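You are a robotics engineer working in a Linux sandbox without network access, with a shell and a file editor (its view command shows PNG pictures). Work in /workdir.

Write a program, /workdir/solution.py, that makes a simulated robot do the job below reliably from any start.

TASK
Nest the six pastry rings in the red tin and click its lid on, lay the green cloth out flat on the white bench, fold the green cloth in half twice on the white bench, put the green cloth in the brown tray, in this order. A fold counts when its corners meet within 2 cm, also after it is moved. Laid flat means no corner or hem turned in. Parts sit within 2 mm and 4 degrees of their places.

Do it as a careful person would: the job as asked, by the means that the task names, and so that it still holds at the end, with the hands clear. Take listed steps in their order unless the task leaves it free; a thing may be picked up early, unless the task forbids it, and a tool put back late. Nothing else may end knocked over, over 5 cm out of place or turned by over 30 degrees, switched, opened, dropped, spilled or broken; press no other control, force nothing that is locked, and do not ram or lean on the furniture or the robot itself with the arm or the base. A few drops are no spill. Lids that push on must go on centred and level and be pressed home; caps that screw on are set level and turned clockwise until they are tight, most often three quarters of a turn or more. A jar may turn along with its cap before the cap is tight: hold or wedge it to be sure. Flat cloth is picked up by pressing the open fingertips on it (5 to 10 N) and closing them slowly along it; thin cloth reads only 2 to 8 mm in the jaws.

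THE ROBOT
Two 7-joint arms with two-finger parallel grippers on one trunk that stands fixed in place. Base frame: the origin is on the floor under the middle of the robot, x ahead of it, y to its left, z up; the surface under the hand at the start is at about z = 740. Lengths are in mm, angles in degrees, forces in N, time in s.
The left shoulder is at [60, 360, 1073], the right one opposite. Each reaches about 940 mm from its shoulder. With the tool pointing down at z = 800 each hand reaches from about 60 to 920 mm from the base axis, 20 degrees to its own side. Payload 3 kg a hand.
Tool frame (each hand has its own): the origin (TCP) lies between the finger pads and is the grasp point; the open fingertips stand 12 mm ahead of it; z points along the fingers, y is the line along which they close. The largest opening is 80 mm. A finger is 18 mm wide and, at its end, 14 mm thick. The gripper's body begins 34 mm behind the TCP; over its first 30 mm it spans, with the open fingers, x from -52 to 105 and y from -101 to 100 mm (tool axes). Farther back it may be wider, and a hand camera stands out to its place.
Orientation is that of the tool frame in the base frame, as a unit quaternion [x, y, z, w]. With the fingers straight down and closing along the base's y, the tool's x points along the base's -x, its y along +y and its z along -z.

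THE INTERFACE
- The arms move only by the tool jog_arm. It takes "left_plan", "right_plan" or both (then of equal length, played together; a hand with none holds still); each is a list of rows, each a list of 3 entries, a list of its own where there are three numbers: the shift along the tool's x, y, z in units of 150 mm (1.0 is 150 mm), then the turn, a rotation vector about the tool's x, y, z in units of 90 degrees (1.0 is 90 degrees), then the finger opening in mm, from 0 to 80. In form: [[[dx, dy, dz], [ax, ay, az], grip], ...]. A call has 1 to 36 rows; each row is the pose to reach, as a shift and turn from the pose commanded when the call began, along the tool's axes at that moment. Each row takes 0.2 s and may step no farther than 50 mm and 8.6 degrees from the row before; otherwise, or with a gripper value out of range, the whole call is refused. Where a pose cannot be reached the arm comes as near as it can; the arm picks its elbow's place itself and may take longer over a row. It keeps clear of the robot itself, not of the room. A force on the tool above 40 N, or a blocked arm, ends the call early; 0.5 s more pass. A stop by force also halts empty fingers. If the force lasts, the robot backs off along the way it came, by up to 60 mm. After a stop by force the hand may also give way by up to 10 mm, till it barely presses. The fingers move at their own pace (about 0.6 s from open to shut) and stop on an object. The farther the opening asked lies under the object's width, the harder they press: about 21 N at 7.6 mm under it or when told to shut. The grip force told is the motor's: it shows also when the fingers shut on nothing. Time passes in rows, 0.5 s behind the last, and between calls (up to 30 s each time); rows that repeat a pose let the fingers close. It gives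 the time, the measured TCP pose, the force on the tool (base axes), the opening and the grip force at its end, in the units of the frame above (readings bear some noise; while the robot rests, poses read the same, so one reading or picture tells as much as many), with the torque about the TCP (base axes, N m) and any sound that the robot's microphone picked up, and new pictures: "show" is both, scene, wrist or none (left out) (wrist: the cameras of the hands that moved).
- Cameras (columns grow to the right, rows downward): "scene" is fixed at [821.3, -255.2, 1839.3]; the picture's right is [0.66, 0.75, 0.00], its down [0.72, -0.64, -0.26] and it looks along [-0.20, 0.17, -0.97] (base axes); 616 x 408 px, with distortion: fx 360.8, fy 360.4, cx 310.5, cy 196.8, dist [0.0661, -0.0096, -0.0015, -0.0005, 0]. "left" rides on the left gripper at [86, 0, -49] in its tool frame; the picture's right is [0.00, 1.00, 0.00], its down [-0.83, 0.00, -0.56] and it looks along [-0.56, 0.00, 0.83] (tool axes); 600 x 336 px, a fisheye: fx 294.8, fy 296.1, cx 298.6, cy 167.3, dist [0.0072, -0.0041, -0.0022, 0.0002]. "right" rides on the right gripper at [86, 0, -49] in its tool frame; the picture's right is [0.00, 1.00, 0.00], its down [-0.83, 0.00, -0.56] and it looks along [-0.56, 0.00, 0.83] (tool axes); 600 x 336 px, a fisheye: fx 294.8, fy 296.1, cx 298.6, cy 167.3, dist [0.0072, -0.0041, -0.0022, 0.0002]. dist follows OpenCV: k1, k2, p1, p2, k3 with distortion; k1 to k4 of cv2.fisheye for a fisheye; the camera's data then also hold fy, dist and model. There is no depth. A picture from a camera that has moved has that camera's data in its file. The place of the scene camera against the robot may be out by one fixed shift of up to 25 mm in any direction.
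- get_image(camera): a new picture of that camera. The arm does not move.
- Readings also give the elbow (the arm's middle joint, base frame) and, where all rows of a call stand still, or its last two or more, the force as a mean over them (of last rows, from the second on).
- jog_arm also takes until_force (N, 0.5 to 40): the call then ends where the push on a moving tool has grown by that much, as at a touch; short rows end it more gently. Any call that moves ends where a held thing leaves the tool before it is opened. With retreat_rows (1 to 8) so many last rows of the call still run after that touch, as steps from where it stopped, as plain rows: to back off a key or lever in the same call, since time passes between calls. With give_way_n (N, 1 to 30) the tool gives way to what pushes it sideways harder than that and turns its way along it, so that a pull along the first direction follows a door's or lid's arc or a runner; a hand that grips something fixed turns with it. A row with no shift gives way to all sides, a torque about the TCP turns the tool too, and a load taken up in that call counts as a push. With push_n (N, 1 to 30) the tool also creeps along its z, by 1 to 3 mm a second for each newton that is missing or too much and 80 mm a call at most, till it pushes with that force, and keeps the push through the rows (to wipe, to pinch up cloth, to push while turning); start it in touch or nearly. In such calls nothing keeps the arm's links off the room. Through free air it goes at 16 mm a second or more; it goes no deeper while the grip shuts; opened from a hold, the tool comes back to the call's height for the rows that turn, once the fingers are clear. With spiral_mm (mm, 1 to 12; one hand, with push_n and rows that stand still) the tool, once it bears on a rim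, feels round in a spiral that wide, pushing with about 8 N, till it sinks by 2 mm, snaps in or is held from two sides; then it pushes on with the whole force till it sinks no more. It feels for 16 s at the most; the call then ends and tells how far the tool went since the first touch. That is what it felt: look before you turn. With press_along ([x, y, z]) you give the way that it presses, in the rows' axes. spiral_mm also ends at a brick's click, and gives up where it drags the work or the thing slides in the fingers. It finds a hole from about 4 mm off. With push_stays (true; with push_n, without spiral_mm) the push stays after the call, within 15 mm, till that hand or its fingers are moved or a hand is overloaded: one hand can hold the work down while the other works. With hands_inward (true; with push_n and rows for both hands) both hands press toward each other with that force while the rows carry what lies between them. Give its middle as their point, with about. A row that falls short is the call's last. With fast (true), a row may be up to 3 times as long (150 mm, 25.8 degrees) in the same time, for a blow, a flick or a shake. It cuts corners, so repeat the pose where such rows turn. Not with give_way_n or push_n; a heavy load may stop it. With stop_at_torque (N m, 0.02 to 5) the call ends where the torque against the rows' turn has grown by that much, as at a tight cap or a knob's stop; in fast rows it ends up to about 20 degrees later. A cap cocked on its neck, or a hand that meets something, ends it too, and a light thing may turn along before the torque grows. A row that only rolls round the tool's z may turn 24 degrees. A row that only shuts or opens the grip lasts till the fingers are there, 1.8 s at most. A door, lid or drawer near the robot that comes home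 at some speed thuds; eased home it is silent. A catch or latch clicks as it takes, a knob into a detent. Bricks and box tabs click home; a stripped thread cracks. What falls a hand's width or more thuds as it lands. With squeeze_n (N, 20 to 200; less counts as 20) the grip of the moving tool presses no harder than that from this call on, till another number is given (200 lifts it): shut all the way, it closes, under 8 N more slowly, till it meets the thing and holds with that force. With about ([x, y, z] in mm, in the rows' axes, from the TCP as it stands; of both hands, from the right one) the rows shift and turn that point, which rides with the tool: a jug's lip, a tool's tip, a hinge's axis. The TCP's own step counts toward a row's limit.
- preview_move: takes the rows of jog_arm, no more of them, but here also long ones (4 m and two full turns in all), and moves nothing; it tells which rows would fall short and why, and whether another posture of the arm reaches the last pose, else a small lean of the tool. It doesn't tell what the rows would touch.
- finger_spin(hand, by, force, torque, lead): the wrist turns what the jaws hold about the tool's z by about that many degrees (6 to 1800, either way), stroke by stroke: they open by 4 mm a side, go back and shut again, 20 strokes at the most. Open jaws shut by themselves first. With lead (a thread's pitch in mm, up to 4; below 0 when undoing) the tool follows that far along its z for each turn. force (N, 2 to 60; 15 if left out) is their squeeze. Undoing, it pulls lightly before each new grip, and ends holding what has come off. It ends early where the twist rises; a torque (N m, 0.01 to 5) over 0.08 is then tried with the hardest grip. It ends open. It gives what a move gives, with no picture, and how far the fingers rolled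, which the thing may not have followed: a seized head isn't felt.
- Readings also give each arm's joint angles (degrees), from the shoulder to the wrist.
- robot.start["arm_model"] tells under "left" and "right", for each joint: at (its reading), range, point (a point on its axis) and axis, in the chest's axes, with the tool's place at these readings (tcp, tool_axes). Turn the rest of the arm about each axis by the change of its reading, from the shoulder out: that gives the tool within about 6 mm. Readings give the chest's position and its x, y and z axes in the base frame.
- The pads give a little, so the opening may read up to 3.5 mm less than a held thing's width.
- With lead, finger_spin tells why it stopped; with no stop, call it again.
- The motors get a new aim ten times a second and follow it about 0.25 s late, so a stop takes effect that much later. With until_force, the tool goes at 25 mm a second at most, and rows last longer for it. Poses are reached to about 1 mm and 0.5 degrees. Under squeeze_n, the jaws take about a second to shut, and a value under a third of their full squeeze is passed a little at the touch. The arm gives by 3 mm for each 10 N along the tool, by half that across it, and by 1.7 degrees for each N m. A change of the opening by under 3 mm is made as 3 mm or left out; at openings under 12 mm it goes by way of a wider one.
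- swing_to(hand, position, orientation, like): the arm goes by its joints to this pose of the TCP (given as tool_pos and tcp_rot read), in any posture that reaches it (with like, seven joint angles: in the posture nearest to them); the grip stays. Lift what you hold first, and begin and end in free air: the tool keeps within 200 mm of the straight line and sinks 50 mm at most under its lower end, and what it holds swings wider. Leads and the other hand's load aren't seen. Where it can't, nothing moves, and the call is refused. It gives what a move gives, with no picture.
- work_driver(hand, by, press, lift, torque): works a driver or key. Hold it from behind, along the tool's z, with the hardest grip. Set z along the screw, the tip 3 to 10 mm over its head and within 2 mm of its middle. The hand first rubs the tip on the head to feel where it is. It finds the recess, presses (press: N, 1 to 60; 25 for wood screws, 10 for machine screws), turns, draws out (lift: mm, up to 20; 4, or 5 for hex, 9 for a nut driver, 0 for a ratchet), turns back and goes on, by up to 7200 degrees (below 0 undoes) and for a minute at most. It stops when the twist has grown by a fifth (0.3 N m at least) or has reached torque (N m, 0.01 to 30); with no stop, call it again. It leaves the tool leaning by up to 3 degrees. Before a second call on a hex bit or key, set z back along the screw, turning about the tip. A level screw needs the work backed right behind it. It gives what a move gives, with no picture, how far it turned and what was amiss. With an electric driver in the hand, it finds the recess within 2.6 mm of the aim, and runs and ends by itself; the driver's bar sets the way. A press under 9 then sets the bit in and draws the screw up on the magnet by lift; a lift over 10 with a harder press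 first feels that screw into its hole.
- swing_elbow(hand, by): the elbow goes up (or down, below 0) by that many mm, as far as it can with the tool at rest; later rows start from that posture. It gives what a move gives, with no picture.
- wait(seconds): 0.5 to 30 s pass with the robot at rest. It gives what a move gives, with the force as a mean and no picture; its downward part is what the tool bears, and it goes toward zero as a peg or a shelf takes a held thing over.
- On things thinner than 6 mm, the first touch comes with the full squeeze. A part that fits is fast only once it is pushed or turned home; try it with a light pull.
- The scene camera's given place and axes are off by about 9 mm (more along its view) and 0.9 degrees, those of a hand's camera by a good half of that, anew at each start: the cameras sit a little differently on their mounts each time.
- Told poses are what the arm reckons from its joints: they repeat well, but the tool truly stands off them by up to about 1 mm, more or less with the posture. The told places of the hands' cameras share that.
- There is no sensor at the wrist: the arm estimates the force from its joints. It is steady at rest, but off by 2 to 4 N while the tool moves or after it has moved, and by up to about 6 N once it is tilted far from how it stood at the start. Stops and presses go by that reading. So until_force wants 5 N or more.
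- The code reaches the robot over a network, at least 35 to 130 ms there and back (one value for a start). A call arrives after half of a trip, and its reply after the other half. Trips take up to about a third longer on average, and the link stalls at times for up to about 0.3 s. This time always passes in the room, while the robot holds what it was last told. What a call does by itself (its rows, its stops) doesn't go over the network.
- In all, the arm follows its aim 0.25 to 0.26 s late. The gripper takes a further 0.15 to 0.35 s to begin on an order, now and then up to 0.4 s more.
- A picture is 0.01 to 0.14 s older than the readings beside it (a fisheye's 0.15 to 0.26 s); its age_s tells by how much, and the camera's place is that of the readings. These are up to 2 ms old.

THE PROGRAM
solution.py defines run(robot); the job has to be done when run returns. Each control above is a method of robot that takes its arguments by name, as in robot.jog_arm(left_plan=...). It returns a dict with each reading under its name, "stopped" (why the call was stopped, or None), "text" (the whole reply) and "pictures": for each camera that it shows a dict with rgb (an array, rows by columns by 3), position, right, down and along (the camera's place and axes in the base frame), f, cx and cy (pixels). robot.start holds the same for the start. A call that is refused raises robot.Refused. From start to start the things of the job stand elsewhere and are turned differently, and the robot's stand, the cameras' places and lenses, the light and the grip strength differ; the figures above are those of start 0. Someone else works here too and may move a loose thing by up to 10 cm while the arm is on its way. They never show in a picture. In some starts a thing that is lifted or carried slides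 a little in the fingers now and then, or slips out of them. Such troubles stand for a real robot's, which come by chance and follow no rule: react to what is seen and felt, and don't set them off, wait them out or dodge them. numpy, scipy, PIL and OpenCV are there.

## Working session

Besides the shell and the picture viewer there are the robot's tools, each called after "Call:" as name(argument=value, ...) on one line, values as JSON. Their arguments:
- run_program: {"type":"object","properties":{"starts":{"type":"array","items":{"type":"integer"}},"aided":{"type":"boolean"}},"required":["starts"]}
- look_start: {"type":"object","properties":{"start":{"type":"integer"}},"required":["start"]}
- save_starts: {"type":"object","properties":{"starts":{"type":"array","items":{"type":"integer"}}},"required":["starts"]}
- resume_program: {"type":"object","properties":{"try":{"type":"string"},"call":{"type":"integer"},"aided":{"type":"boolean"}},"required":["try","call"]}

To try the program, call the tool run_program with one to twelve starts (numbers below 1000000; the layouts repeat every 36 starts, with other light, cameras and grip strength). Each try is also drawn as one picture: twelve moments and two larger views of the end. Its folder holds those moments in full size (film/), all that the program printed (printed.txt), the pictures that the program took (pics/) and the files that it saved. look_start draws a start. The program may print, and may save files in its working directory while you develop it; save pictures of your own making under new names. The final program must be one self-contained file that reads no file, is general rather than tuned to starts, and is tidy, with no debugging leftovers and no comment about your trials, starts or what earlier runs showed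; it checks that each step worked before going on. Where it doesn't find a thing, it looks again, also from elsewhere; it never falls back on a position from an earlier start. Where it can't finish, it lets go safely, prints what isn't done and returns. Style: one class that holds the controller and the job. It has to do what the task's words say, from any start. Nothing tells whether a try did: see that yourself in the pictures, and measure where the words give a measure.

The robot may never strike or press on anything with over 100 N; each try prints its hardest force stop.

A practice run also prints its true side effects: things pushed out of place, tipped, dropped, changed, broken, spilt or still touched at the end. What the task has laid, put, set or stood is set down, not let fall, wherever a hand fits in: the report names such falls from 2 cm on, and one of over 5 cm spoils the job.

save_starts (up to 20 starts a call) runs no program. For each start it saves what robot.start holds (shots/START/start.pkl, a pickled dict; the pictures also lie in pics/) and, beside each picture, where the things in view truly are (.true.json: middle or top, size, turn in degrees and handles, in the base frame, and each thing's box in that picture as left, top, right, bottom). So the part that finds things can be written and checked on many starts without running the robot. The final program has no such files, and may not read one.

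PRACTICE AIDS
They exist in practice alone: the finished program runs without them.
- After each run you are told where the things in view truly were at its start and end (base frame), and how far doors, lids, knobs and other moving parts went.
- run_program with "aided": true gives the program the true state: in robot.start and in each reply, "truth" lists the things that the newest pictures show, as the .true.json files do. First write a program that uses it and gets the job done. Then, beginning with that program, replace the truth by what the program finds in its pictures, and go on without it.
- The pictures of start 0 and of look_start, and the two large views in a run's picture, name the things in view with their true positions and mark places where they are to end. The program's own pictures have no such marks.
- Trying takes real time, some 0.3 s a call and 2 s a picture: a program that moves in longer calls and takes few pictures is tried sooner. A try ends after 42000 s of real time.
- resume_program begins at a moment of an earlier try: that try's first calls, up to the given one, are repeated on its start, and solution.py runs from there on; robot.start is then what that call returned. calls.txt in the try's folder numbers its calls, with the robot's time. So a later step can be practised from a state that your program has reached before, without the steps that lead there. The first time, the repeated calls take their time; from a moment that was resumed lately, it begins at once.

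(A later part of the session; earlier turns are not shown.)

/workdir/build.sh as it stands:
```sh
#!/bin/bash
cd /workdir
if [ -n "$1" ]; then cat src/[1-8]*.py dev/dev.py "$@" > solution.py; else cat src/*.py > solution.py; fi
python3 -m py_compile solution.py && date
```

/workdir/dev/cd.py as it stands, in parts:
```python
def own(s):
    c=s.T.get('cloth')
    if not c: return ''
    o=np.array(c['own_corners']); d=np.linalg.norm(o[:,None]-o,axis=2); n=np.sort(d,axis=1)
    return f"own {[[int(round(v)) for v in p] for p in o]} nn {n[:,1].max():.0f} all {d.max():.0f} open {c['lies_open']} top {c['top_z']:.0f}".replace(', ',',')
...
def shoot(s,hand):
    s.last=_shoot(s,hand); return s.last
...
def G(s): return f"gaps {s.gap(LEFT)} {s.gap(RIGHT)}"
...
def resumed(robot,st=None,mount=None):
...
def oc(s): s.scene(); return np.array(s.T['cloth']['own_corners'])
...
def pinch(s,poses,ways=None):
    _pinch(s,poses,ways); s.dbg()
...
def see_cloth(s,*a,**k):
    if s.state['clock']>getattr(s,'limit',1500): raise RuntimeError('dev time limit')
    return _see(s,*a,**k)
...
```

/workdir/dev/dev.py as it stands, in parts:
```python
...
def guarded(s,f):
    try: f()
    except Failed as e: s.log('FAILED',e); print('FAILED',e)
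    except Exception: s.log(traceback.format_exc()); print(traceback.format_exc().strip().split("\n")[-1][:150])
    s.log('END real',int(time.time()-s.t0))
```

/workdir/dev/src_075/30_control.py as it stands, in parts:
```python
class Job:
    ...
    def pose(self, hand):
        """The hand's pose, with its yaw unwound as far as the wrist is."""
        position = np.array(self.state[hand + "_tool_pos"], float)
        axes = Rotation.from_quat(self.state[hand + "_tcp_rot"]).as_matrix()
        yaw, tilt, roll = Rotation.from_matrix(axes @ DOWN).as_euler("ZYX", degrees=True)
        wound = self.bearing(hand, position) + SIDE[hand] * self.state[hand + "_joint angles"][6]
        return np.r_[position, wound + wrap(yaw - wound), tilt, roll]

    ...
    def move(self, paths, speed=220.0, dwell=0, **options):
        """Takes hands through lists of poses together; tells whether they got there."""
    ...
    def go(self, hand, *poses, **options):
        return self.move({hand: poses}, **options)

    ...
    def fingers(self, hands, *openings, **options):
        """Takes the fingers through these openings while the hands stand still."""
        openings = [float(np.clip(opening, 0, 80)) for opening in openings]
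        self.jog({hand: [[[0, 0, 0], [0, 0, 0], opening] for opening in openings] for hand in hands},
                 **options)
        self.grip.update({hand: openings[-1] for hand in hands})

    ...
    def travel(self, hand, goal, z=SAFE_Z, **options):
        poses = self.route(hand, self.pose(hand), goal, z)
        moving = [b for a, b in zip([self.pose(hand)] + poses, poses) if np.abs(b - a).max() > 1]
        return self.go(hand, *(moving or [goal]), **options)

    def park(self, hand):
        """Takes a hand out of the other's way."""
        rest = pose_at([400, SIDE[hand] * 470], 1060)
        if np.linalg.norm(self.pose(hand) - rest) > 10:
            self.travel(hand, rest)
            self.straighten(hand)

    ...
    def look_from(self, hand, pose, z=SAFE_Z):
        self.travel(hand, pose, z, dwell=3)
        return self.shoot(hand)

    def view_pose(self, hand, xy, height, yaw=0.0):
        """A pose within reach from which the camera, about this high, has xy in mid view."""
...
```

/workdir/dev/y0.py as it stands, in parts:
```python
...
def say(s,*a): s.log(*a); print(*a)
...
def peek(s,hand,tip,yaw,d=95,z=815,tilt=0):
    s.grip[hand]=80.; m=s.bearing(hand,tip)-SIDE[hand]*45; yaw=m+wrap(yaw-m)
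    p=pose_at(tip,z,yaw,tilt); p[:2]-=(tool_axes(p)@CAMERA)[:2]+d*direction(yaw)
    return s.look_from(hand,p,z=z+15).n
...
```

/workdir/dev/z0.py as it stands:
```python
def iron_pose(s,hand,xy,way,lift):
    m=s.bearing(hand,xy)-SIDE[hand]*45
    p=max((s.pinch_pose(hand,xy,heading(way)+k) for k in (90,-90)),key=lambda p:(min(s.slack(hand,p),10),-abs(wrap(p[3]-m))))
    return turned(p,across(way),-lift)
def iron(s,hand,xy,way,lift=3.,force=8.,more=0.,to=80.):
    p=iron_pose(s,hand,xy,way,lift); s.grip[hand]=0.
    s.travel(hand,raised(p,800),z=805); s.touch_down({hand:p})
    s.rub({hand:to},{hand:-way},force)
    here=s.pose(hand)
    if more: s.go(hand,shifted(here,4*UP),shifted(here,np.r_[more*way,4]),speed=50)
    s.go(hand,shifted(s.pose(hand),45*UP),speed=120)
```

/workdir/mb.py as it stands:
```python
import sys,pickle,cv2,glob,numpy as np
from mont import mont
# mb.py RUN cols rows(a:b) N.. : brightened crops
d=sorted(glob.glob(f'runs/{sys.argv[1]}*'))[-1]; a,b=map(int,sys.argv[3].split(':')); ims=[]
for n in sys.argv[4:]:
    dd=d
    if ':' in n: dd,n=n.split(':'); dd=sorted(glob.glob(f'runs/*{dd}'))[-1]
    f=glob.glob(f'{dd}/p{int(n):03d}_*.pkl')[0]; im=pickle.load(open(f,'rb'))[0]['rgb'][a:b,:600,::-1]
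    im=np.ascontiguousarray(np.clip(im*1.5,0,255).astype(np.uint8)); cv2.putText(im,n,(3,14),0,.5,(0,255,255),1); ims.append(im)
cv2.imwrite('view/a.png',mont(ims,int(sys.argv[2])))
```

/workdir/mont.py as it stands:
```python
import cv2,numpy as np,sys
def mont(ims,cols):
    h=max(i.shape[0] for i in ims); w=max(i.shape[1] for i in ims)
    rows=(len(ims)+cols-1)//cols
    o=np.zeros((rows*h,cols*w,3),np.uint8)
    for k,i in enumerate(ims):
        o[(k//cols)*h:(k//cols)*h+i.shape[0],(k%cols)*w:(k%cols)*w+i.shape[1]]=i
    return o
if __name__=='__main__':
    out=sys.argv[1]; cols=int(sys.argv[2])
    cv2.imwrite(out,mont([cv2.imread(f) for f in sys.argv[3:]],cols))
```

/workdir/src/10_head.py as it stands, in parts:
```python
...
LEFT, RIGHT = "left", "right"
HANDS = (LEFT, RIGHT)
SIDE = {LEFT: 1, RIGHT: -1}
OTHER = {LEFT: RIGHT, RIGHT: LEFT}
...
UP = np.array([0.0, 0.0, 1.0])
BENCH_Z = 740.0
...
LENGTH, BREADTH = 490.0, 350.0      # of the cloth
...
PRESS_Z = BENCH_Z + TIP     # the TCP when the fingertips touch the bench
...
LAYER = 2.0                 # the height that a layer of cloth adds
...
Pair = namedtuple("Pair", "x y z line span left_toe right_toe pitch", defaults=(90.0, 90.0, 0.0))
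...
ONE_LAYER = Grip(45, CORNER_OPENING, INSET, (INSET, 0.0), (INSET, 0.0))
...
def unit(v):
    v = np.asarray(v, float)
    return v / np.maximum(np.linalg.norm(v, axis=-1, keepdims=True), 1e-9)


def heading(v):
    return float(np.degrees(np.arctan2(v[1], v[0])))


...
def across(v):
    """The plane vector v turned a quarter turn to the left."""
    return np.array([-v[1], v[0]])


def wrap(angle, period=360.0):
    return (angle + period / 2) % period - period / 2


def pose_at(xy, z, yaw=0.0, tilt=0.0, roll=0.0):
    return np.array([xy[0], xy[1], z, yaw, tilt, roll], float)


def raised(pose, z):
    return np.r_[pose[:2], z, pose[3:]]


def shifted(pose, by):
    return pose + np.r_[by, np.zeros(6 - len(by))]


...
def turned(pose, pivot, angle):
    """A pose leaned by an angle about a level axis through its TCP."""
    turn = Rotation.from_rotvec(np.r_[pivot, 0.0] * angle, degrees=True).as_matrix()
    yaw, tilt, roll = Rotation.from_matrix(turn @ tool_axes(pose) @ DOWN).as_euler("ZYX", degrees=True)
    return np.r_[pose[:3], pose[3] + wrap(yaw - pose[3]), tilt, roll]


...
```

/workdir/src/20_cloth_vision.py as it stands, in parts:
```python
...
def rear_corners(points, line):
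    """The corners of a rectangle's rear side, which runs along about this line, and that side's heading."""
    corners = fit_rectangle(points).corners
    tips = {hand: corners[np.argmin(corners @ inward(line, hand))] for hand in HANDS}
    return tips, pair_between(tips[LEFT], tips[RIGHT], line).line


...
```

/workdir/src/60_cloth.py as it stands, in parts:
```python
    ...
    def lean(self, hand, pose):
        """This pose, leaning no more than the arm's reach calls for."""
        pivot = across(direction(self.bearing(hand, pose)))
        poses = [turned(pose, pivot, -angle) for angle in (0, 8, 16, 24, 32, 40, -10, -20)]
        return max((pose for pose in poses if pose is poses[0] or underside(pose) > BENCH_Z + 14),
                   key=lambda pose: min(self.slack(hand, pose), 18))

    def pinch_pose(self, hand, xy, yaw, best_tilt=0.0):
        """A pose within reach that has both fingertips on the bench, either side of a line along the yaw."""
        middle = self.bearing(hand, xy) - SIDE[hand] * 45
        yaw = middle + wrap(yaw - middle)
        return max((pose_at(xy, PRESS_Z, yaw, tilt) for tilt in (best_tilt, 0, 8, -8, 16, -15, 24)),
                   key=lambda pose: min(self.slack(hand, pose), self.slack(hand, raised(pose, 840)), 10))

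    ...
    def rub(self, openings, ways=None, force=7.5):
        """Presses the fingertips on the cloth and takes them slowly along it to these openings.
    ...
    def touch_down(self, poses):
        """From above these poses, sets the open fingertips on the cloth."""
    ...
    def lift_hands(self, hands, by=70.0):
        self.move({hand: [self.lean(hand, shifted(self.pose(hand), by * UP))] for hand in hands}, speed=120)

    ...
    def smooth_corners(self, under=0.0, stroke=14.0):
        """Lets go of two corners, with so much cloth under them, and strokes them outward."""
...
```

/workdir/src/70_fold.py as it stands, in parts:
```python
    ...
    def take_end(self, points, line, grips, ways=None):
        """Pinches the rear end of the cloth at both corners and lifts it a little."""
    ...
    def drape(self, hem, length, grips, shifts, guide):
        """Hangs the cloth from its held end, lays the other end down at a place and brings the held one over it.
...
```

Call:
resume_program(try="077_start27", call=404, aided=true)

```text
start 27: the program ran to its end; ended at 801 s after 43 calls; force stops 0; side effects: none; picture: runs/081_start27/film.png
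truly, at the start (base frame, mm): red tin middle [520.0, 266.0, 750.0], turned -20.0 degrees; purple pastry ring middle [623.0, 287.0, 755.0], turned 5.0 degrees; green pastry ring middle [376.0, 263.0, 755.0], turned -68.0 degrees; yellow pastry ring middle [446.0, 399.0, 755.0], turned -130.0 degrees; orange pastry ring middle [666.0, 416.0, 755.0], turned 42.0 degrees; pink pastry ring middle [537.0, 479.0, 755.0], turned 57.0 degrees; teal pastry ring middle [602.0, 146.0, 755.0], turned 48.0 degrees; red tin lid middle [747.0, 204.0, 764.0], turned -171.0 degrees; green cloth middle [585.0, -75.0, 760.0], its own corners [[497.0, 20.0, 741.0], [618.0, -23.0, 741.0], [642.0, -65.0, 760.0], [501.0, -171.0, 742.0]], 22% lying open; white bench top [660.0, -10.0, 740.0], turned -90.0 degrees; shift tray top [520.0, -410.0, 744.0], turned -90.0 degrees; brown tray middle [520.0, -410.0, 755.0], turned -90.0 degrees
truly, at the end (base frame, mm): red tin middle [523.0, 465.0, 750.0], turned -26.0 degrees; red tin lid middle [523.0, 465.0, 774.0], turned -176.0 degrees; green cloth middle [485.0, 52.0, 744.0], its own corners [[378.0, -180.0, 766.0], [425.0, -184.0, 741.0], [446.0, 301.0, 743.0], [462.0, 293.0, 768.0]], 46% lying open; white bench top [660.0, -10.0, 740.0], turned -90.0 degrees; shift tray top [520.0, -410.0, 744.0], turned -90.0 degrees; brown tray middle [520.0, -410.0, 755.0], turned -90.0 degrees
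start [54,-12,15]z745 [42,7,16]z741 [437. 300. 745.] [ 424. -184.  741.]
left 0 [-17,-7,23]z744 [42,8,16]z741 [ 441.  300.  424. -184.]
left 1 [-30,0,8]z742 [43,11,16]z741 [ 446.  301.  424. -184.]
10
right 0 [-23,-3,22]z743 [-18,10,16]z741 [ 446.  301.  428. -185.]
right 1 [16,-8,25]z743 [-46,4,25]z741 [ 446.  301.  425. -184.]
17
```

```bash
cd /workdir && python3 mb.py 081 2 20:336 077_start27:7 10 077_start27:8 17; cut -c1-200 runs/081*/log.txt
```

```text
[738s p3] start [54,-12,15]z745 [42,7,16]z741 [437. 300. 745.] [ 424. -184.  741.]
[752s p6] left 0 [-17,-7,23]z744 [42,8,16]z741 [ 441.  300.  424. -184.]
[767s p9] left 1 [-30,0,8]z742 [43,11,16]z741 [ 446.  301.  424. -184.]
[770s p10] 10
[784s p13] right 0 [-23,-3,22]z743 [-18,10,16]z741 [ 446.  301.  428. -185.]
[798s p16] right 1 [16,-8,25]z743 [-46,4,25]z741 [ 446.  301.  425. -184.]
[801s p17] 17
[801s p17] END real 272
```

View /workdir/view/a.png

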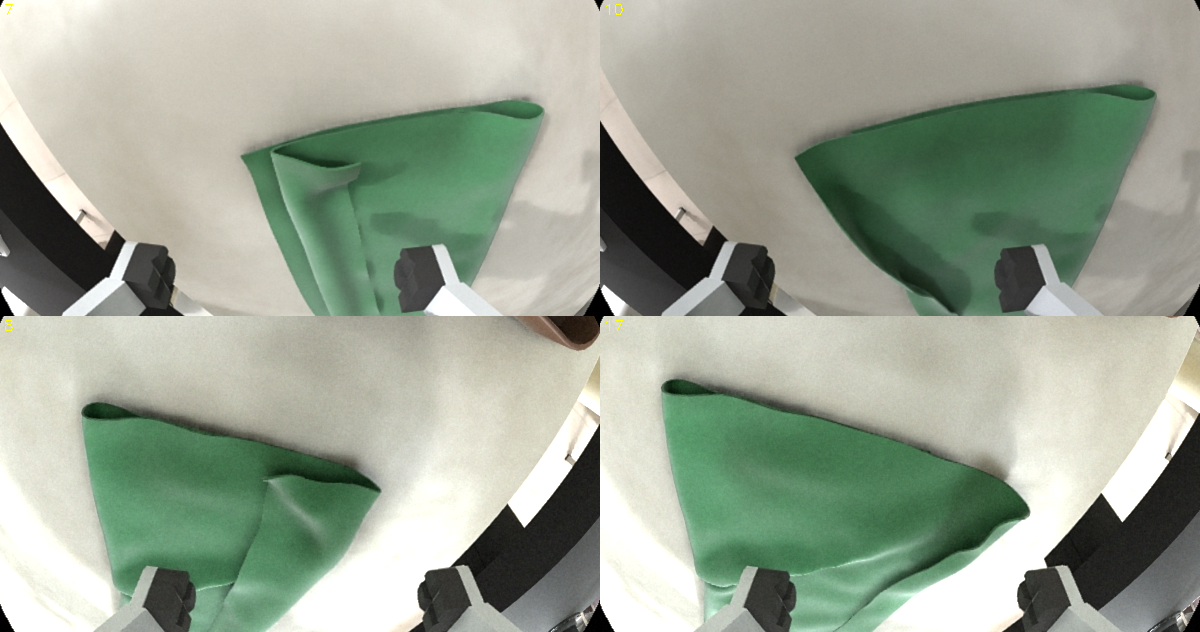

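```bash
cd /workdir
cat > dev/z2.py <<'E'
def exp(s):
    pts=s.see_cloth(); s.verbose=1
    grips=dict.fromkeys(HANDS,ONE_LAYER)
    grasp=s.take_end(pts,0.0,grips)
    hem=Pair(max(s.near_edge+195,600),160,0.0,0.0,grasp.span)
    s.drape(hem,LENGTH,grips,{LEFT:[4,0],RIGHT:[4,0]},RIGHT)
    s.smooth_corners(LAYER,8); s.verbose=0
    pts=s.see_cloth(); say(s,own(s))
def run(robot):
    s=resumed(robot,27); guarded(s,lambda:exp(s))
E
./build.sh dev/cd.py dev/y0.py dev/z0.py dev/z2.py
```

```text
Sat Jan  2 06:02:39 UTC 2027
```

Call:
resume_program(try="056_start27", call=385, aided=true)

```text
start 27: the program ran to its end; ended at 773 s after 36 calls; force stops 0; side effects: none; picture: runs/082_start27/film.png
truly, at the start (base frame, mm): red tin middle [520.0, 266.0, 750.0], turned -20.0 degrees; purple pastry ring middle [623.0, 287.0, 755.0], turned 5.0 degrees; green pastry ring middle [376.0, 263.0, 755.0], turned -68.0 degrees; yellow pastry ring middle [446.0, 399.0, 755.0], turned -130.0 degrees; orange pastry ring middle [666.0, 416.0, 755.0], turned 42.0 degrees; pink pastry ring middle [537.0, 479.0, 755.0], turned 57.0 degrees; teal pastry ring middle [602.0, 146.0, 755.0], turned 48.0 degrees; red tin lid middle [747.0, 204.0, 764.0], turned -171.0 degrees; green cloth middle [585.0, -75.0, 760.0], its own corners [[497.0, 20.0, 741.0], [618.0, -23.0, 741.0], [642.0, -65.0, 760.0], [501.0, -171.0, 742.0]], 22% lying open; white bench top [660.0, -10.0, 740.0], turned -90.0 degrees; shift tray top [520.0, -410.0, 744.0], turned -90.0 degrees; brown tray middle [520.0, -410.0, 755.0], turned -90.0 degrees
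truly, at the end (base frame, mm): red tin middle [523.0, 465.0, 750.0], turned -26.0 degrees; red tin lid middle [523.0, 465.0, 774.0], turned -176.0 degrees; green cloth middle [614.0, 81.0, 743.0], its own corners [[795.0, 184.0, 742.0], [440.0, 207.0, 741.0], [446.0, 202.0, 748.0], [789.0, 185.0, 747.0]], 48% lying open; white bench top [660.0, -10.0, 740.0], turned -90.0 degrees; shift tray top [520.0, -410.0, 744.0], turned -90.0 degrees
own [[795,184,742],[440,207,741],[446,202,748],[789,185,747]] nn 10 all 356 open 0.48 top 765
```

```bash
cd /workdir && cut -c1-250 runs/082*/log.txt; tail -3 runs/082*/calls.txt
```

```text
[705s p2] cloth_outline area 172 (410,-184 a93 b2) (759,-191 a95 b3) (769,300 a86 b3) (417,305 a95 b1)
      mid [588.7  57.6] ax 89 L [491.3 488.8] B [352.4 348.6] rough 6 blunt 3
      own [[762,-187,743],[411,-181,750],[416,306,746],[769,301,744]] nn 353 all 602 open 0.98 top 750
   corner p3 left [770.5 298.9] moved [ 1.4 -1.5] true-seen [-1.5  2.1] z744 a93
   corner p4 right [417.1 303.8] moved [ 0.3 -1. ] true-seen [-1.1  2.2] z746 a98
[725s p4] pinch left [ 745.4  275.1  754.9 -135.6    0.2   -0.2] Fz 8 gap 2.4 right [445.  280.6 754.8 -46.   -0.    0.3] Fz 8 gap 2.0
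[725s p5]   at [ 745.4  275.1  754.9 -135.6    0.2   -0.2] [445.  280.6 754.8 -46.   -0.    0.3] gaps 2.4 2.0 own [[762,-177,742],[410,-171,747],[431,307,754],[759,298,757]] nn 352 all 586 open 0.92 top 762
[727s p6]   carry [594.9 262.9 812.   -1.  295.5] gaps 2.4 1.8 own [[762,-177,743],[410,-171,747],[431,301,803],[757,282,810]] nn 352 all 585 open 0.9 top 810
[733s p7]   carry [ 600.   235.  1233.     0.   295.5] gaps 2.4 1.8 own [[785,247,786],[438,241,772],[430,251,1215],[772,244,1240]] nn 347 all 575 open 0.08 top 1240
[738s p8]   carry [ 600.  -105.   973.     0.   295.5] gaps 2.4 1.8 own [[793,179,743],[443,203,741],[429,-86,955],[771,-98,979]] nn 351 all 505 open 0.63 top 979
   corner p9 right [444.8 200.3] moved [16.5 40.3] true-seen [-1.8  2.7] z741 a93
[744s p10]   at [ 766.6  157.2  790.6 -135.2    0.     0.3] [468.1 157.4 789.3 -44.9   0.2  -0.3] gaps 2.4 1.8 own [[793,180,743],[443,202,741],[449,181,765],[781,181,792]] nn 50 all 351 open 0.47 top 792
   corner p11 left [793.6 180.7] moved [  5.3 -19.7] true-seen [-0.6 -0.7] z743 a97
   corner p12 right [444.2 199.3] moved [-0.6 -1. ] true-seen [-1.2  2.7] z741 a93
[746s p13]   at [ 763.2  154.1  764.7 -137.8    0.1   -0.1] [466.4 170.1 765.2 -48.1   0.1  -0. ] gaps 2.4 1.8 own [[793,179,743],[443,203,741],[448,195,744],[779,177,767]] nn 28 all 351 open 0.47 top 767
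[747s p14]   at [ 763.1  154.2  762.3 -138.2    0.    -0.1] [466.3 169.4 762.2 -48.1   0.1  -0. ] gaps 2.4 1.8 own [[793,180,743],[443,203,741],[448,196,743],[779,177,764]] nn 25 all 351 open 0.47 top 765
[772s p15] cloth_outline area 84 (431,-20 a91 b6) (792,-48 a84 b2) (796,182 a94 b3) (440,206 a89 b4)
      mid [614.9  80. ] ax -4 L [362.8 356.3] B [230.7 226.5] rough 6 blunt 4
      own [[795,184,742],[440,207,741],[446,202,748],[789,185,747]] nn 10 all 356 open 0.48 top 765
[772s p15] own [[795,184,742],[440,207,741],[446,202,748],[789,185,747]] nn 10 all 356 open 0.48 top 765
[772s p15] END real 330
419 768.7 s swing_to
420 772.5 s jog_arm
421 772.6 s get_image
```

```bash
cd /workdir
cat >> dev/z0.py <<'E'
def halved(s,pts):
    far,line=rear_corners(pts,270); far={h:far[OTHER[h]] for h in HANDS}; base,_=rear_corners(pts,90)
    u=unit(sum(base[h]-far[h] for h in HANDS)); return far,base,u,across(u)
def UV(s,u,v):
    o=oc(s); b=min((1,2),key=lambda k:o[k,2]); d=np.linalg.norm(o[:,None]-o,axis=2)
    return str([[round((q-o[b])[:2]@u),round((q-o[b])[:2]@v),round(q[2]-BENCH_Z)] for q in o[[1,2,3,0]]]).replace(' ','')+f" base {o[b,:2]} all {d.max():.0f} top {s.T['cloth']['top_z']:.0f}"
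E
cat > dev/z3.py <<'E'
def exp(s):
    pts=s.see_cloth(); far,base,u,v=halved(s,pts); line=heading(-v); say(s,far,base,UV(s,u,v))
    d={LEFT:unit(u+v),RIGHT:unit(u-v)}; tilt=-12
    def yaw(h,toe): return line-90-SIDE[h]*toe
    s.park(RIGHT)
    p=s.pinch_pose(LEFT,far[LEFT]+46*d[LEFT],heading(d[LEFT])); s.grip[LEFT]=80.; s.travel(LEFT,raised(p,830),z=840)
    s.pinch({LEFT:p},{LEFT:d[LEFT]}); say(s,G(s),UV(s,u,v))
    gl=s.pose(LEFT)[:2]; s.go(LEFT,pose_at(gl,PRESS_Z+14,yaw(LEFT,105),tilt),speed=60)
    q=s.pinch_pose(RIGHT,far[RIGHT]+30*d[RIGHT],heading(d[RIGHT]),tilt); s.grip[RIGHT]=50.
    s.travel(RIGHT,raised(shifted(q,40*v),830),z=840); s.go(RIGHT,raised(q,800))
    s.pinch({RIGHT:q}); say(s,G(s),UV(s,u,v),s.pose(LEFT),s.pose(RIGHT))
    g={h:s.pose(h)[:2] for h in HANDS}; hinge={h:g[h]+u*(((far[h]+base[h])/2-g[h])@u) for h in HANDS}; R={h:(hinge[h]-g[h])@u for h in HANDS}
    def P(h,a,z): return s.lean(h,pose_at(hinge[h]+a*u,PRESS_Z+z,yaw(h,120),tilt))
    say(s,R); Rm={LEFT:R[LEFT],RIGHT:R[RIGHT]-14}
    ok=s.move({h:[P(h,-.8*R[h],.3*R[h]),P(h,-.1*R[h],.88*Rm[h]),P(h,.12*R[h],.85*Rm[h])] for h in HANDS},speed=90,dwell=1); say(s,ok,G(s),UV(s,u,v)); n0=s.shoot(LEFT).n
    ok=s.move({h:[P(h,.6*Rm[h],.48*Rm[h]),P(h,Rm[h]-8,24)] for h in HANDS},speed=70,dwell=1); say(s,ok,G(s),UV(s,u,v)); n1=s.shoot(LEFT).n
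    s.fingers(HANDS,15,30,40,40); s.lift_hands(HANDS); say(s,UV(s,u,v))
    s.park(RIGHT); n2=peek(s,LEFT,base[LEFT]-60*u+20*v,heading(v),d=90,z=830); s.see_cloth(250); say(s,n0,n1,n2,s.n)
def run(robot):
    s=resumed(robot,27); guarded(s,lambda:exp(s))
E
./build.sh dev/cd.py dev/y0.py dev/z0.py dev/z3.py
```

```text
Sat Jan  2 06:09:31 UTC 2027
```

Call:
resume_program(try="082_start27", call=421, aided=true)

```text
start 27: the program ran to its end; ended at 842 s after 36 calls; force stops 0; side effects: none; picture: runs/083_start27/film.png
truly, at the start (base frame, mm): red tin middle [520.0, 266.0, 750.0], turned -20.0 degrees; purple pastry ring middle [623.0, 287.0, 755.0], turned 5.0 degrees; green pastry ring middle [376.0, 263.0, 755.0], turned -68.0 degrees; yellow pastry ring middle [446.0, 399.0, 755.0], turned -130.0 degrees; orange pastry ring middle [666.0, 416.0, 755.0], turned 42.0 degrees; pink pastry ring middle [537.0, 479.0, 755.0], turned 57.0 degrees; teal pastry ring middle [602.0, 146.0, 755.0], turned 48.0 degrees; red tin lid middle [747.0, 204.0, 764.0], turned -171.0 degrees; green cloth middle [585.0, -75.0, 760.0], its own corners [[497.0, 20.0, 741.0], [618.0, -23.0, 741.0], [642.0, -65.0, 760.0], [501.0, -171.0, 742.0]], 22% lying open; white bench top [660.0, -10.0, 740.0], turned -90.0 degrees; shift tray top [520.0, -410.0, 744.0], turned -90.0 degrees; brown tray middle [520.0, -410.0, 755.0], turned -90.0 degrees
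truly, at the end (base frame, mm): red tin middle [523.0, 465.0, 750.0], turned -26.0 degrees; red tin lid middle [523.0, 465.0, 774.0], turned -176.0 degrees; green cloth middle [512.0, 79.0, 750.0], its own corners [[529.0, 185.0, 756.0], [444.0, 199.0, 741.0], [447.0, 196.0, 750.0], [492.0, 188.0, 745.0]], 20% lying open; white bench top [660.0, -10.0, 740.0], turned -90.0 degrees; shift tray top [520.0, -410.0, 744.0], turned -90.0 degrees
{'left': array([795.6, 182.7]), 'right': array([795.2, -50. ])} {'left': array([441.1, 205.2]), 'right': array([429.1, -25.1])} [[0,0,1],[-6,5,8],[-350,-1,7],[-356,0,2]] base [440. 207.] all 356 top 765
gaps 4.0 79.9 [[0,0,1],[-5,4,7],[-293,39,32],[-325,42,17]] base [453. 211.] all 328 top 777
gaps 3.7 3.1 [[0,0,1],[-8,0,6],[-278,27,31],[-301,12,11]] base [454. 201.] all 302 top 784 [ 732.7  126.9  759.8 -109.   -12.1   -0.6] [777.1 -27.9 755.8 131.1  15.6  -0. ]
{'left': np.float64(118.48419316910056), 'right': np.float64(163.98207458473004)}
True gaps 3.7 3.1 [[0,0,1],[-8,0,7],[-153,27,124],[-177,19,94]] base [453. 201.] all 201 top 884
True gaps 3.7 3.1 [[0,0,1],[-4,3,9],[-68,24,48],[-91,16,19]] base [443. 199.] all 94 top 790
[[0,0,1],[-3,3,10],[-49,8,5],[-86,8,16]] base [444. 199.] all 87 top 783
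7 9 11 13
```

```bash
cd /workdir && python3 mb.py 083 2 0:336 7 9 11 13; tail -22 runs/083*/calls.txt | tr '\n' ';'
```

```text
436 802.2 s jog_arm;437 803.8 s jog_arm;438 805.8 s jog_arm;439 814.2 s jog_arm;440 814.3 s get_image;441 818.2 s jog_arm;442 818.3 s get_image;443 818.4 s get_image;444 821.9 s jog_arm;445 822.0 s get_image;446 822.2 s get_image;447 824.4 s jog_arm;448 825.7 s jog_arm;449 825.8 s get_image;450 829.6 s jog_arm;451 832.0 s jog_arm;452 832.2 s get_image;453 835.6 s jog_arm;454 839.7 s jog_arm;455 839.8 s get_image;456 841.7 s jog_arm;457 841.9 s get_image;
```

View /workdir/view/a.png

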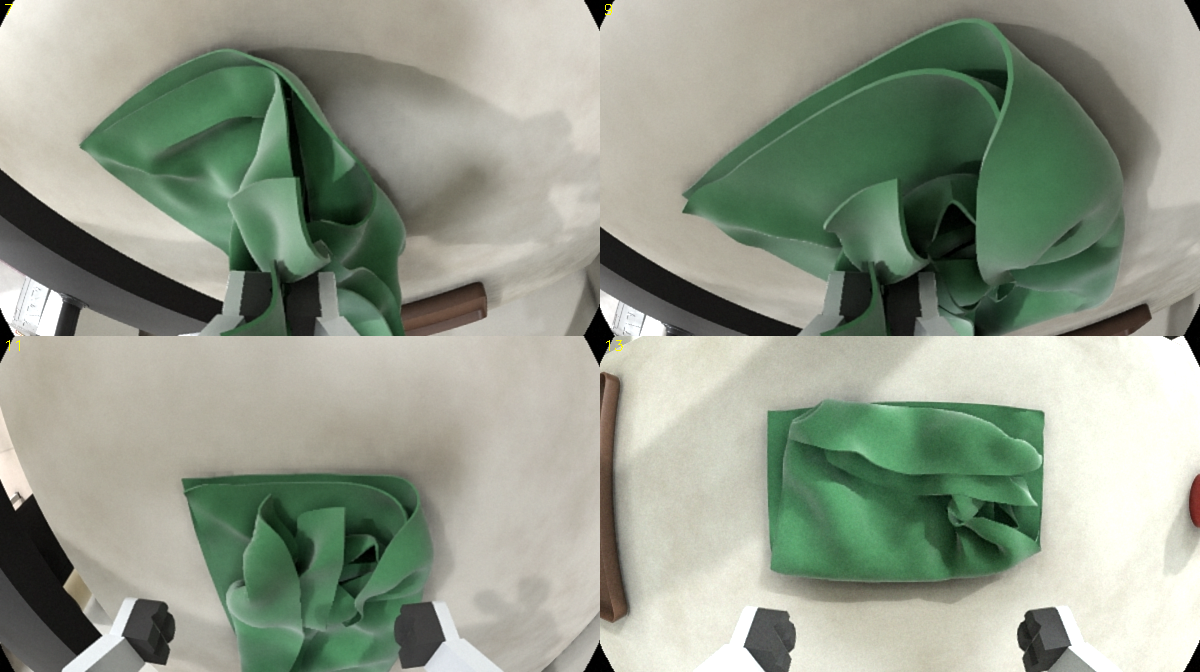

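```bash
cd /workdir
cat >> dev/z0.py <<'E'
def iron2(s,spots,u,lift=3.,force=8.,first=True):
    line=heading(-across(u)); ps={h:turned(pose_at(spots[h],PRESS_Z,line-90-SIDE[h]*90,-8),across(u),-lift) for h in HANDS}
    s.grip={h:0. for h in HANDS}; s.move({h:[raised(p,PRESS_Z+48)] for h,p in ps.items()},speed=150,dwell=2)
    s.touch_down(ps); s.rub(dict.fromkeys(HANDS,80.),dict.fromkeys(HANDS,-u),force)
    s.move({h:[shifted(s.pose(h),40*UP)] for h in HANDS},speed=150)
def looks(s,base,u,v):
    s.lift_hands(HANDS,40); s.park(RIGHT); a=peek(s,LEFT,base[LEFT]-50*u+20*v,heading(v),d=90,z=830)
    b=s.look_from(LEFT,s.view_pose(LEFT,base[LEFT]-80*u+110*v,230)).n; say(s,'pics',a,b)
def base_now(s,base):
    o=oc(s); b=min((1,2),key=lambda k:o[k,2]); e=o[b,:2]-base[LEFT]; return {h:base[h]+e for h in HANDS}
def page(s,base,u,v,toe,inside,side,R,tilt=-12,h_end=24):
    line=heading(-v); g={h:s.pose(h)[:2] for h in HANDS}
    def P(h,xy,z,k=1): return s.lean(h,pose_at(xy,PRESS_Z+z,line-90-SIDE[h]*toe[h],tilt))
    def E(): return {h:base[h]-inside[h]*u+SIDE[h]*side[h]*v for h in HANDS}
    e=E(); ok=s.move({h:[P(h,g[h]+(e[h]-g[h])*a,R*z) for a,z in ((.12,.3),(.48,.88),(.58,.85))] for h in HANDS},speed=90,dwell=1); say(s,ok,G(s),UV(s,u,v))
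    base=base_now(s,base); e=E()
    ok=s.move({h:[P(h,e[h]-.35*R*u,.5*R),P(h,e[h],h_end)] for h in HANDS},speed=70,dwell=1); say(s,ok,G(s),UV(s,u,v)); n=s.shoot(LEFT).n
    s.fingers(HANDS,15,30,40,40); s.lift_hands(HANDS,50); say(s,n,UV(s,u,v)); return base_now(s,base)
def both(s,poses,openings):
    apart=60*unit((poses[LEFT]-poses[RIGHT])[:2])
    for h in (RIGHT,LEFT): s.grip[h]=openings[h]; s.travel(h,s.lean(h,raised(shifted(poses[h],SIDE[h]*apart),860)))
    s.move({h:[raised(p,820)] for h,p in poses.items()})
def variant(default=0):
    try:
        q=open('/workdir/dev/queue.txt').read().split(); open('/workdir/dev/queue.txt','w').write(' '.join(q[1:])); return q[0]
    except Exception as e: print('no queue',e); return default
E
cat > dev/z4.py <<'E'
def e1(s):
    pts=s.see_cloth(); far,base,u,v=halved(s,pts); d={LEFT:unit(u+v),RIGHT:unit(u-v)}
    ps={h:pose_at(far[h]+34*d[h],PRESS_Z,-SIDE[h]*135+wrap(heading(d[h])+SIDE[h]*135),-8) for h in HANDS}
    both(s,ps,{LEFT:46.,RIGHT:50.}); s.pinch(ps); say(s,G(s),UV(s,u,v))
    base=page(s,base,u,v,{LEFT:135,RIGHT:135},{LEFT:51,RIGHT:51},{LEFT:24,RIGHT:24},130)
    ironing(s,base,u,v,(110,70))
def ironing(s,base,u,v,ds):
    s.shoot(LEFT)
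    for d in ds:
        iron2(s,{h:base[h]-d*u+SIDE[h]*30*v for h in HANDS},u); say(s,'iron',UV(s,u,v))
    looks(s,base,u,v)
def e2(s):
    pts=s.see_cloth(); far,base,u,v=halved(s,pts); line=heading(-v)
    ps={h:pose_at(far[h]+46*u+SIDE[h]*18*v,PRESS_Z,line-90-SIDE[h]*90,-8) for h in HANDS}
    both(s,ps,{LEFT:64.,RIGHT:64.}); s.pinch(ps,dict.fromkeys(HANDS,u)); say(s,G(s),UV(s,u,v))
    base=page(s,base,u,v,{LEFT:90,RIGHT:90},{LEFT:82,RIGHT:82},{LEFT:18,RIGHT:18},100,h_end=18)
    ironing(s,base,u,v,(140,100,60))
def run(robot):
    s=resumed(robot,27); k=variant('e1'); print(k); guarded(s,lambda:globals()[k](s))
E
echo "e1 e2" > dev/queue.txt; ./build.sh dev/cd.py dev/y0.py dev/z0.py dev/z4.py
```

```text
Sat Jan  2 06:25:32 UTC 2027
```

Call:
resume_program(try="082_start27", call=421, aided=true)

```text
start 27: the program ran to its end; ended at 855 s after 43 calls; force stops 0; side effects: none; picture: runs/084_start27/film.png
truly, at the start (base frame, mm): red tin middle [520.0, 266.0, 750.0], turned -20.0 degrees; purple pastry ring middle [623.0, 287.0, 755.0], turned 5.0 degrees; green pastry ring middle [376.0, 263.0, 755.0], turned -68.0 degrees; yellow pastry ring middle [446.0, 399.0, 755.0], turned -130.0 degrees; orange pastry ring middle [666.0, 416.0, 755.0], turned 42.0 degrees; pink pastry ring middle [537.0, 479.0, 755.0], turned 57.0 degrees; teal pastry ring middle [602.0, 146.0, 755.0], turned 48.0 degrees; red tin lid middle [747.0, 204.0, 764.0], turned -171.0 degrees; green cloth middle [585.0, -75.0, 760.0], its own corners [[497.0, 20.0, 741.0], [618.0, -23.0, 741.0], [642.0, -65.0, 760.0], [501.0, -171.0, 742.0]], 22% lying open; white bench top [660.0, -10.0, 740.0], turned -90.0 degrees; shift tray top [520.0, -410.0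, 744.0], turned -90.0 degrees; brown tray middle [520.0, -410.0, 755.0], turned -90.0 degrees
truly, at the end (base frame, mm): red tin middle [523.0, 465.0, 750.0], turned -26.0 degrees; red tin lid middle [523.0, 465.0, 774.0], turned -176.0 degrees; green cloth middle [527.0, 86.0, 745.0], its own corners [[469.0, 211.0, 760.0], [465.0, 205.0, 741.0], [464.0, 200.0, 747.0], [427.0, 217.0, 741.0]], 28% lying open; white bench top [660.0, -10.0, 740.0], turned -90.0 degrees; shift tray top [520.0, -410.0, 744.0], turned -90.0 degrees; brown tray middle [520.0, -410.0, 755.0], turned -90.0 degrees
e1
gaps 2.2 2.6 [[0,0,1],[-5,4,8],[-331,6,13],[-341,18,16]] base [456. 204.] all 342 top 763
True gaps 2.2 2.4 [[0,0,1],[-4,4,8],[-167,7,113],[-183,13,107]] base [456. 204.] all 212 top 867
True gaps 2.2 2.4 [[0,0,1],[-1,6,11],[-65,8,32],[-81,8,21]] base [456. 205.] all 83 top 784
7 [[0,0,1],[-1,6,11],[-61,1,28],[-87,4,19]] base [456. 205.] all 89 top 790
iron [[0,0,1],[1,4,6],[40,-10,1],[-8,-1,26]] base [462. 205.] all 54 top 766
iron [[0,0,1],[1,5,7],[39,-10,1],[-4,-6,20]] base [465. 205.] all 46 top 764
pics 13 14
```

```bash
cd /workdir && python3 mb.py 084 2 0:336 7 9 13 14; cat dev/queue.txt; tail -26 runs/084*/calls.txt | tr '\n' ';'
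```

```text
e2439 807.6 s jog_arm;440 808.8 s jog_arm;441 808.9 s get_image;442 809.1 s get_image;443 809.2 s get_image;444 811.7 s jog_arm;445 812.9 s jog_arm;446 814.4 s jog_arm;447 816.1 s jog_arm;448 824.0 s jog_arm;449 825.0 s jog_arm;450 825.1 s get_image;451 826.9 s jog_arm;452 828.1 s jog_arm;453 829.6 s jog_arm;454 831.4 s jog_arm;455 837.6 s jog_arm;456 838.6 s jog_arm;457 838.7 s get_image;458 839.8 s jog_arm;459 843.5 s jog_arm;460 848.7 s swing_to;461 850.7 s jog_arm;462 850.8 s get_image;463 855.1 s jog_arm;464 855.2 s get_image;
```

View /workdir/view/a.png

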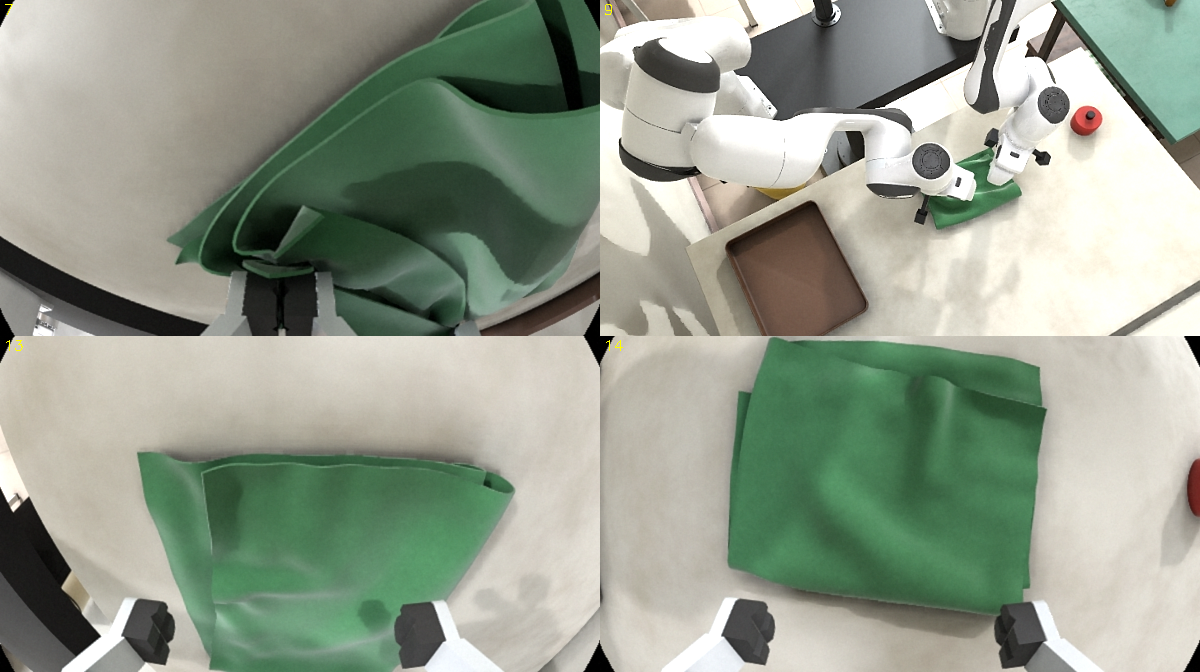

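```bash
cd /workdir
python3 - <<'E'
import re
p='dev/z0.py'; t=open(p).read()
t=t[:t.index('def halved')]+'''
def halved(s,pts,way=-1):
    far,line=rear_corners(pts,270); far={h:far[OTHER[h]] for h in HANDS}; base,_=rear_corners(pts,90)
    if way>0: far,base=base,far
    s.order=[1,2,3,0] if way<0 else [0,3,2,1]
    u=unit(sum(base[h]-far[h] for h in HANDS)); return far,base,u,-way*across(u)
def UV(s,u,v):
    o=oc(s); b=s.order[0]; d=np.linalg.norm(o[:,None]-o,axis=2)
    return str([[round((q-o[b])[:2]@u),round((q-o[b])[:2]@v),round(q[2]-BENCH_Z)] for q in o[s.order]]).replace(' ','')+f" base {np.round(o[b,:2])} all {d.max():.0f} top {s.T['cloth']['top_z']:.0f}"
def base_now(s,base):
    e=oc(s)[s.order[0],:2]-base[LEFT]; return {h:base[h]+e for h in HANDS}
def iron2(s,spots,u,v,lift=3.,force=8.):
    line=heading(-v); ps={h:turned(pose_at(spots[h],PRESS_Z,line-90-SIDE[h]*90,-8),across(u),-lift) for h in HANDS}
    s.grip={h:0. for h in HANDS}; s.move({h:[raised(p,PRESS_Z+48)] for h,p in ps.items()},speed=150,dwell=2)
    s.touch_down(ps); s.rub(dict.fromkeys(HANDS,80.),dict.fromkeys(HANDS,-u),force)
    s.move({h:[shifted(s.pose(h),40*UP)] for h in HANDS},speed=150)
def looks(s,base,u,v):
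    s.move({h:[shifted(s.pose(h),np.r_[-SIDE[h]*v*k,40])] for h,k in ((LEFT,0),(RIGHT,220))}); a=peek(s,LEFT,base[LEFT]-50*u+20*v,heading(v),d=90,z=830)
    b=s.look_from(LEFT,s.view_pose(LEFT,base[LEFT]-80*u+110*v,230,-90)).n; say(s,'pics',a,b)
def page(s,base,u,v,toe,inside,side,up,down,tilt=-12):
    line=heading(-v); g={h:s.pose(h)[:2] for h in HANDS}
    def P(h,xy,z,k=1): return s.lean(h,pose_at(xy,PRESS_Z+z,line-90-SIDE[h]*toe[h],tilt))
    def E(): return {h:base[h]-inside[h]*u+SIDE[h]*side[h]*v for h in HANDS}
    e=E(); ok=s.move({h:[P(h,g[h]+(e[h]-g[h])*a,z) for a,z in up] for h in HANDS},speed=90,dwell=1); say(s,ok,G(s),UV(s,u,v))
    base=base_now(s,base); e=E()
    ok=s.move({h:[P(h,e[h]-a*u,z) for a,z in down] for h in HANDS},speed=70,dwell=1); say(s,ok,G(s),UV(s,u,v)); n=s.shoot(LEFT).n
    s.fingers(HANDS,15,30,40,40); s.lift_hands(HANDS,50); say(s,n,UV(s,u,v)); return base_now(s,base)
def ironing(s,base,u,v,ds):
    for d in ds:
        iron2(s,{h:base[h]-d*u+SIDE[h]*30*v for h in HANDS},u,v); say(s,'iron',UV(s,u,v))
    looks(s,base,u,v)
'''+t[t.index('def both'):]
open(p,'w').write(t)
E
cat > dev/z4.py <<'E'
def e1(s,way=-1,inside=62,irons=(120,75)):
    pts=s.see_cloth(); far,base,u,v=halved(s,pts,way); d={LEFT:unit(u+v),RIGHT:unit(u-v)}; toe=90-45*way; say(s,UV(s,u,v))
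    ps={h:pose_at(far[h]+34*d[h],PRESS_Z,-SIDE[h]*toe+wrap(heading(d[h])+SIDE[h]*toe),-8) for h in HANDS}
    both(s,ps,{LEFT:46.,RIGHT:50.}); s.pinch(ps,dict.fromkeys(HANDS,.7*u)); say(s,G(s),UV(s,u,v))
    base=page(s,base,u,v,dict.fromkeys(HANDS,toe),dict.fromkeys(HANDS,inside),{LEFT:26,RIGHT:24},((.15,35),(.45,80),(.65,70)),((40,48),(0,24)))
    ironing(s,base,u,v,irons)
def e1n(s): e1(s,1)
def e2(s):
    pts=s.see_cloth(); far,base,u,v=halved(s,pts); line=heading(-v)
    ps={h:pose_at(far[h]+46*u+SIDE[h]*18*v,PRESS_Z,line-90-SIDE[h]*90,-8) for h in HANDS}
    both(s,ps,{LEFT:64.,RIGHT:64.}); s.pinch(ps,dict.fromkeys(HANDS,u)); say(s,G(s),UV(s,u,v))
    base=page(s,base,u,v,{LEFT:90,RIGHT:90},{LEFT:90,RIGHT:90},{LEFT:18,RIGHT:18},((.15,28),(.45,60),(.65,52)),((30,36),(0,20)))
    ironing(s,base,u,v,(145,100,60))
def run(robot):
    s=resumed(robot,27); k=variant('e1'); print(k); guarded(s,lambda:globals()[k](s))
E
echo "e1 e1n e2" > dev/queue.txt; ./build.sh dev/cd.py dev/y0.py dev/z0.py dev/z4.py
```

```text
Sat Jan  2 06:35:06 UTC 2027
```

Call:
resume_program(try="082_start27", call=421, aided=true)

```text
start 27: the program ran to its end; ended at 849 s after 41 calls; force stops 0; side effects: none; picture: runs/085_start27/film.png
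truly, at the start (base frame, mm): red tin middle [520.0, 266.0, 750.0], turned -20.0 degrees; purple pastry ring middle [623.0, 287.0, 755.0], turned 5.0 degrees; green pastry ring middle [376.0, 263.0, 755.0], turned -68.0 degrees; yellow pastry ring middle [446.0, 399.0, 755.0], turned -130.0 degrees; orange pastry ring middle [666.0, 416.0, 755.0], turned 42.0 degrees; pink pastry ring middle [537.0, 479.0, 755.0], turned 57.0 degrees; teal pastry ring middle [602.0, 146.0, 755.0], turned 48.0 degrees; red tin lid middle [747.0, 204.0, 764.0], turned -171.0 degrees; green cloth middle [585.0, -75.0, 760.0], its own corners [[497.0, 20.0, 741.0], [618.0, -23.0, 741.0], [642.0, -65.0, 760.0], [501.0, -171.0, 742.0]], 22% lying open; white bench top [660.0, -10.0, 740.0], turned -90.0 degrees; shift tray top [520.0, -410.0, 744.0], turned -90.0 degrees; brown tray middle [520.0, -410.0, 755.0], turned -90.0 degrees
truly, at the end (base frame, mm): red tin middle [523.0, 465.0, 750.0], turned -26.0 degrees; red tin lid middle [523.0, 465.0, 774.0], turned -176.0 degrees; green cloth middle [469.0, 25.0, 745.0], its own corners [[534.0, 93.0, 768.0], [435.0, 186.0, 741.0], [435.0, 184.0, 749.0], [302.0, 33.0, 745.0]], 31% lying open; white bench top [660.0, -10.0, 740.0], turned -90.0 degrees; shift tray top [520.0, -410.0, 744.0], turned -90.0 degrees; brown tray middle [520.0, -410.0, 755.0], turned -90.0 degrees
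e1
[[0,0,1],[-6,5,8],[-350,0,7],[-356,1,2]] base [440. 207.] all 356 top 765
gaps 2.2 3.3 [[0,0,1],[-7,4,8],[-338,0,9],[-345,-1,11]] base [445. 199.] all 345 top 766
True gaps 2.2 3.3 [[0,0,1],[-6,4,8],[-167,18,44],[-317,67,6]] base [442. 199.] all 324 top 827
True gaps 2.2 3.3 [[0,0,1],[-6,4,8],[-87,17,10],[-256,83,2]] base [441. 199.] all 269 top 784
8 [[0,0,1],[-6,4,9],[-90,13,21],[-255,83,2]] base [441. 199.] all 268 top 779
iron [[0,0,1],[-2,4,7],[25,14,6],[-238,84,2]] base [445. 200.] all 272 top 774
iron [[0,0,1],[-1,2,8],[37,23,5],[-203,94,2]] base [447. 199.] all 250 top 797
pics 13 14
```

Call:
resume_program(try="082_start27", call=421, aided=true)

```text
start 27: the program ran to its end; ended at 847 s after 41 calls; force stops 0; side effects: none; picture: runs/086_start27/film.png
truly, at the start (base frame, mm): red tin middle [520.0, 266.0, 750.0], turned -20.0 degrees; purple pastry ring middle [623.0, 287.0, 755.0], turned 5.0 degrees; green pastry ring middle [376.0, 263.0, 755.0], turned -68.0 degrees; yellow pastry ring middle [446.0, 399.0, 755.0], turned -130.0 degrees; orange pastry ring middle [666.0, 416.0, 755.0], turned 42.0 degrees; pink pastry ring middle [537.0, 479.0, 755.0], turned 57.0 degrees; teal pastry ring middle [602.0, 146.0, 755.0], turned 48.0 degrees; red tin lid middle [747.0, 204.0, 764.0], turned -171.0 degrees; green cloth middle [585.0, -75.0, 760.0], its own corners [[497.0, 20.0, 741.0], [618.0, -23.0, 741.0], [642.0, -65.0, 760.0], [501.0, -171.0, 742.0]], 22% lying open; white bench top [660.0, -10.0, 740.0], turned -90.0 degrees; shift tray top [520.0, -410.0, 744.0], turned -90.0 degrees; brown tray middle [520.0, -410.0, 755.0], turned -90.0 degrees
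truly, at the end (base frame, mm): red tin middle [523.0, 465.0, 750.0], turned -26.0 degrees; red tin lid middle [523.0, 465.0, 774.0], turned -176.0 degrees; green cloth middle [684.0, 70.0, 746.0], its own corners [[782.0, 193.0, 742.0], [536.0, 44.0, 741.0], [805.0, 159.0, 741.0], [784.0, 172.0, 744.0]], 29% lying open; white bench top [660.0, -10.0, 740.0], turned -90.0 degrees; shift tray top [520.0, -410.0, 744.0], turned -90.0 degrees; brown tray middle [520.0, -410.0, 755.0], turned -90.0 degrees
e1n
[[0,0,2],[-6,-1,7],[-349,4,8],[-356,-1,1]] base [795. 184.] all 356 top 765
gaps 2.6 9.7 [[0,0,2],[-6,-1,6],[-328,4,17],[-341,7,1]] base [792. 185.] all 341 top 773
True gaps 2.6 9.7 [[0,0,2],[-6,-1,6],[-163,2,76],[-313,100,1]] base [792. 185.] all 329 top 827
True gaps 2.6 9.7 [[0,0,2],[-5,-2,5],[-78,1,35],[-253,139,1]] base [792. 185.] all 289 top 784
8 [[0,0,2],[-5,-2,5],[-59,3,51],[-254,140,1]] base [792. 185.] all 290 top 791
iron [[0,0,2],[-2,15,13],[21,28,25],[-237,163,1]] base [787. 193.] all 292 top 777
iron [[0,0,2],[3,21,4],[25,32,1],[-236,164,1]] base [782. 193.] all 293 top 776
pics 13 14
```

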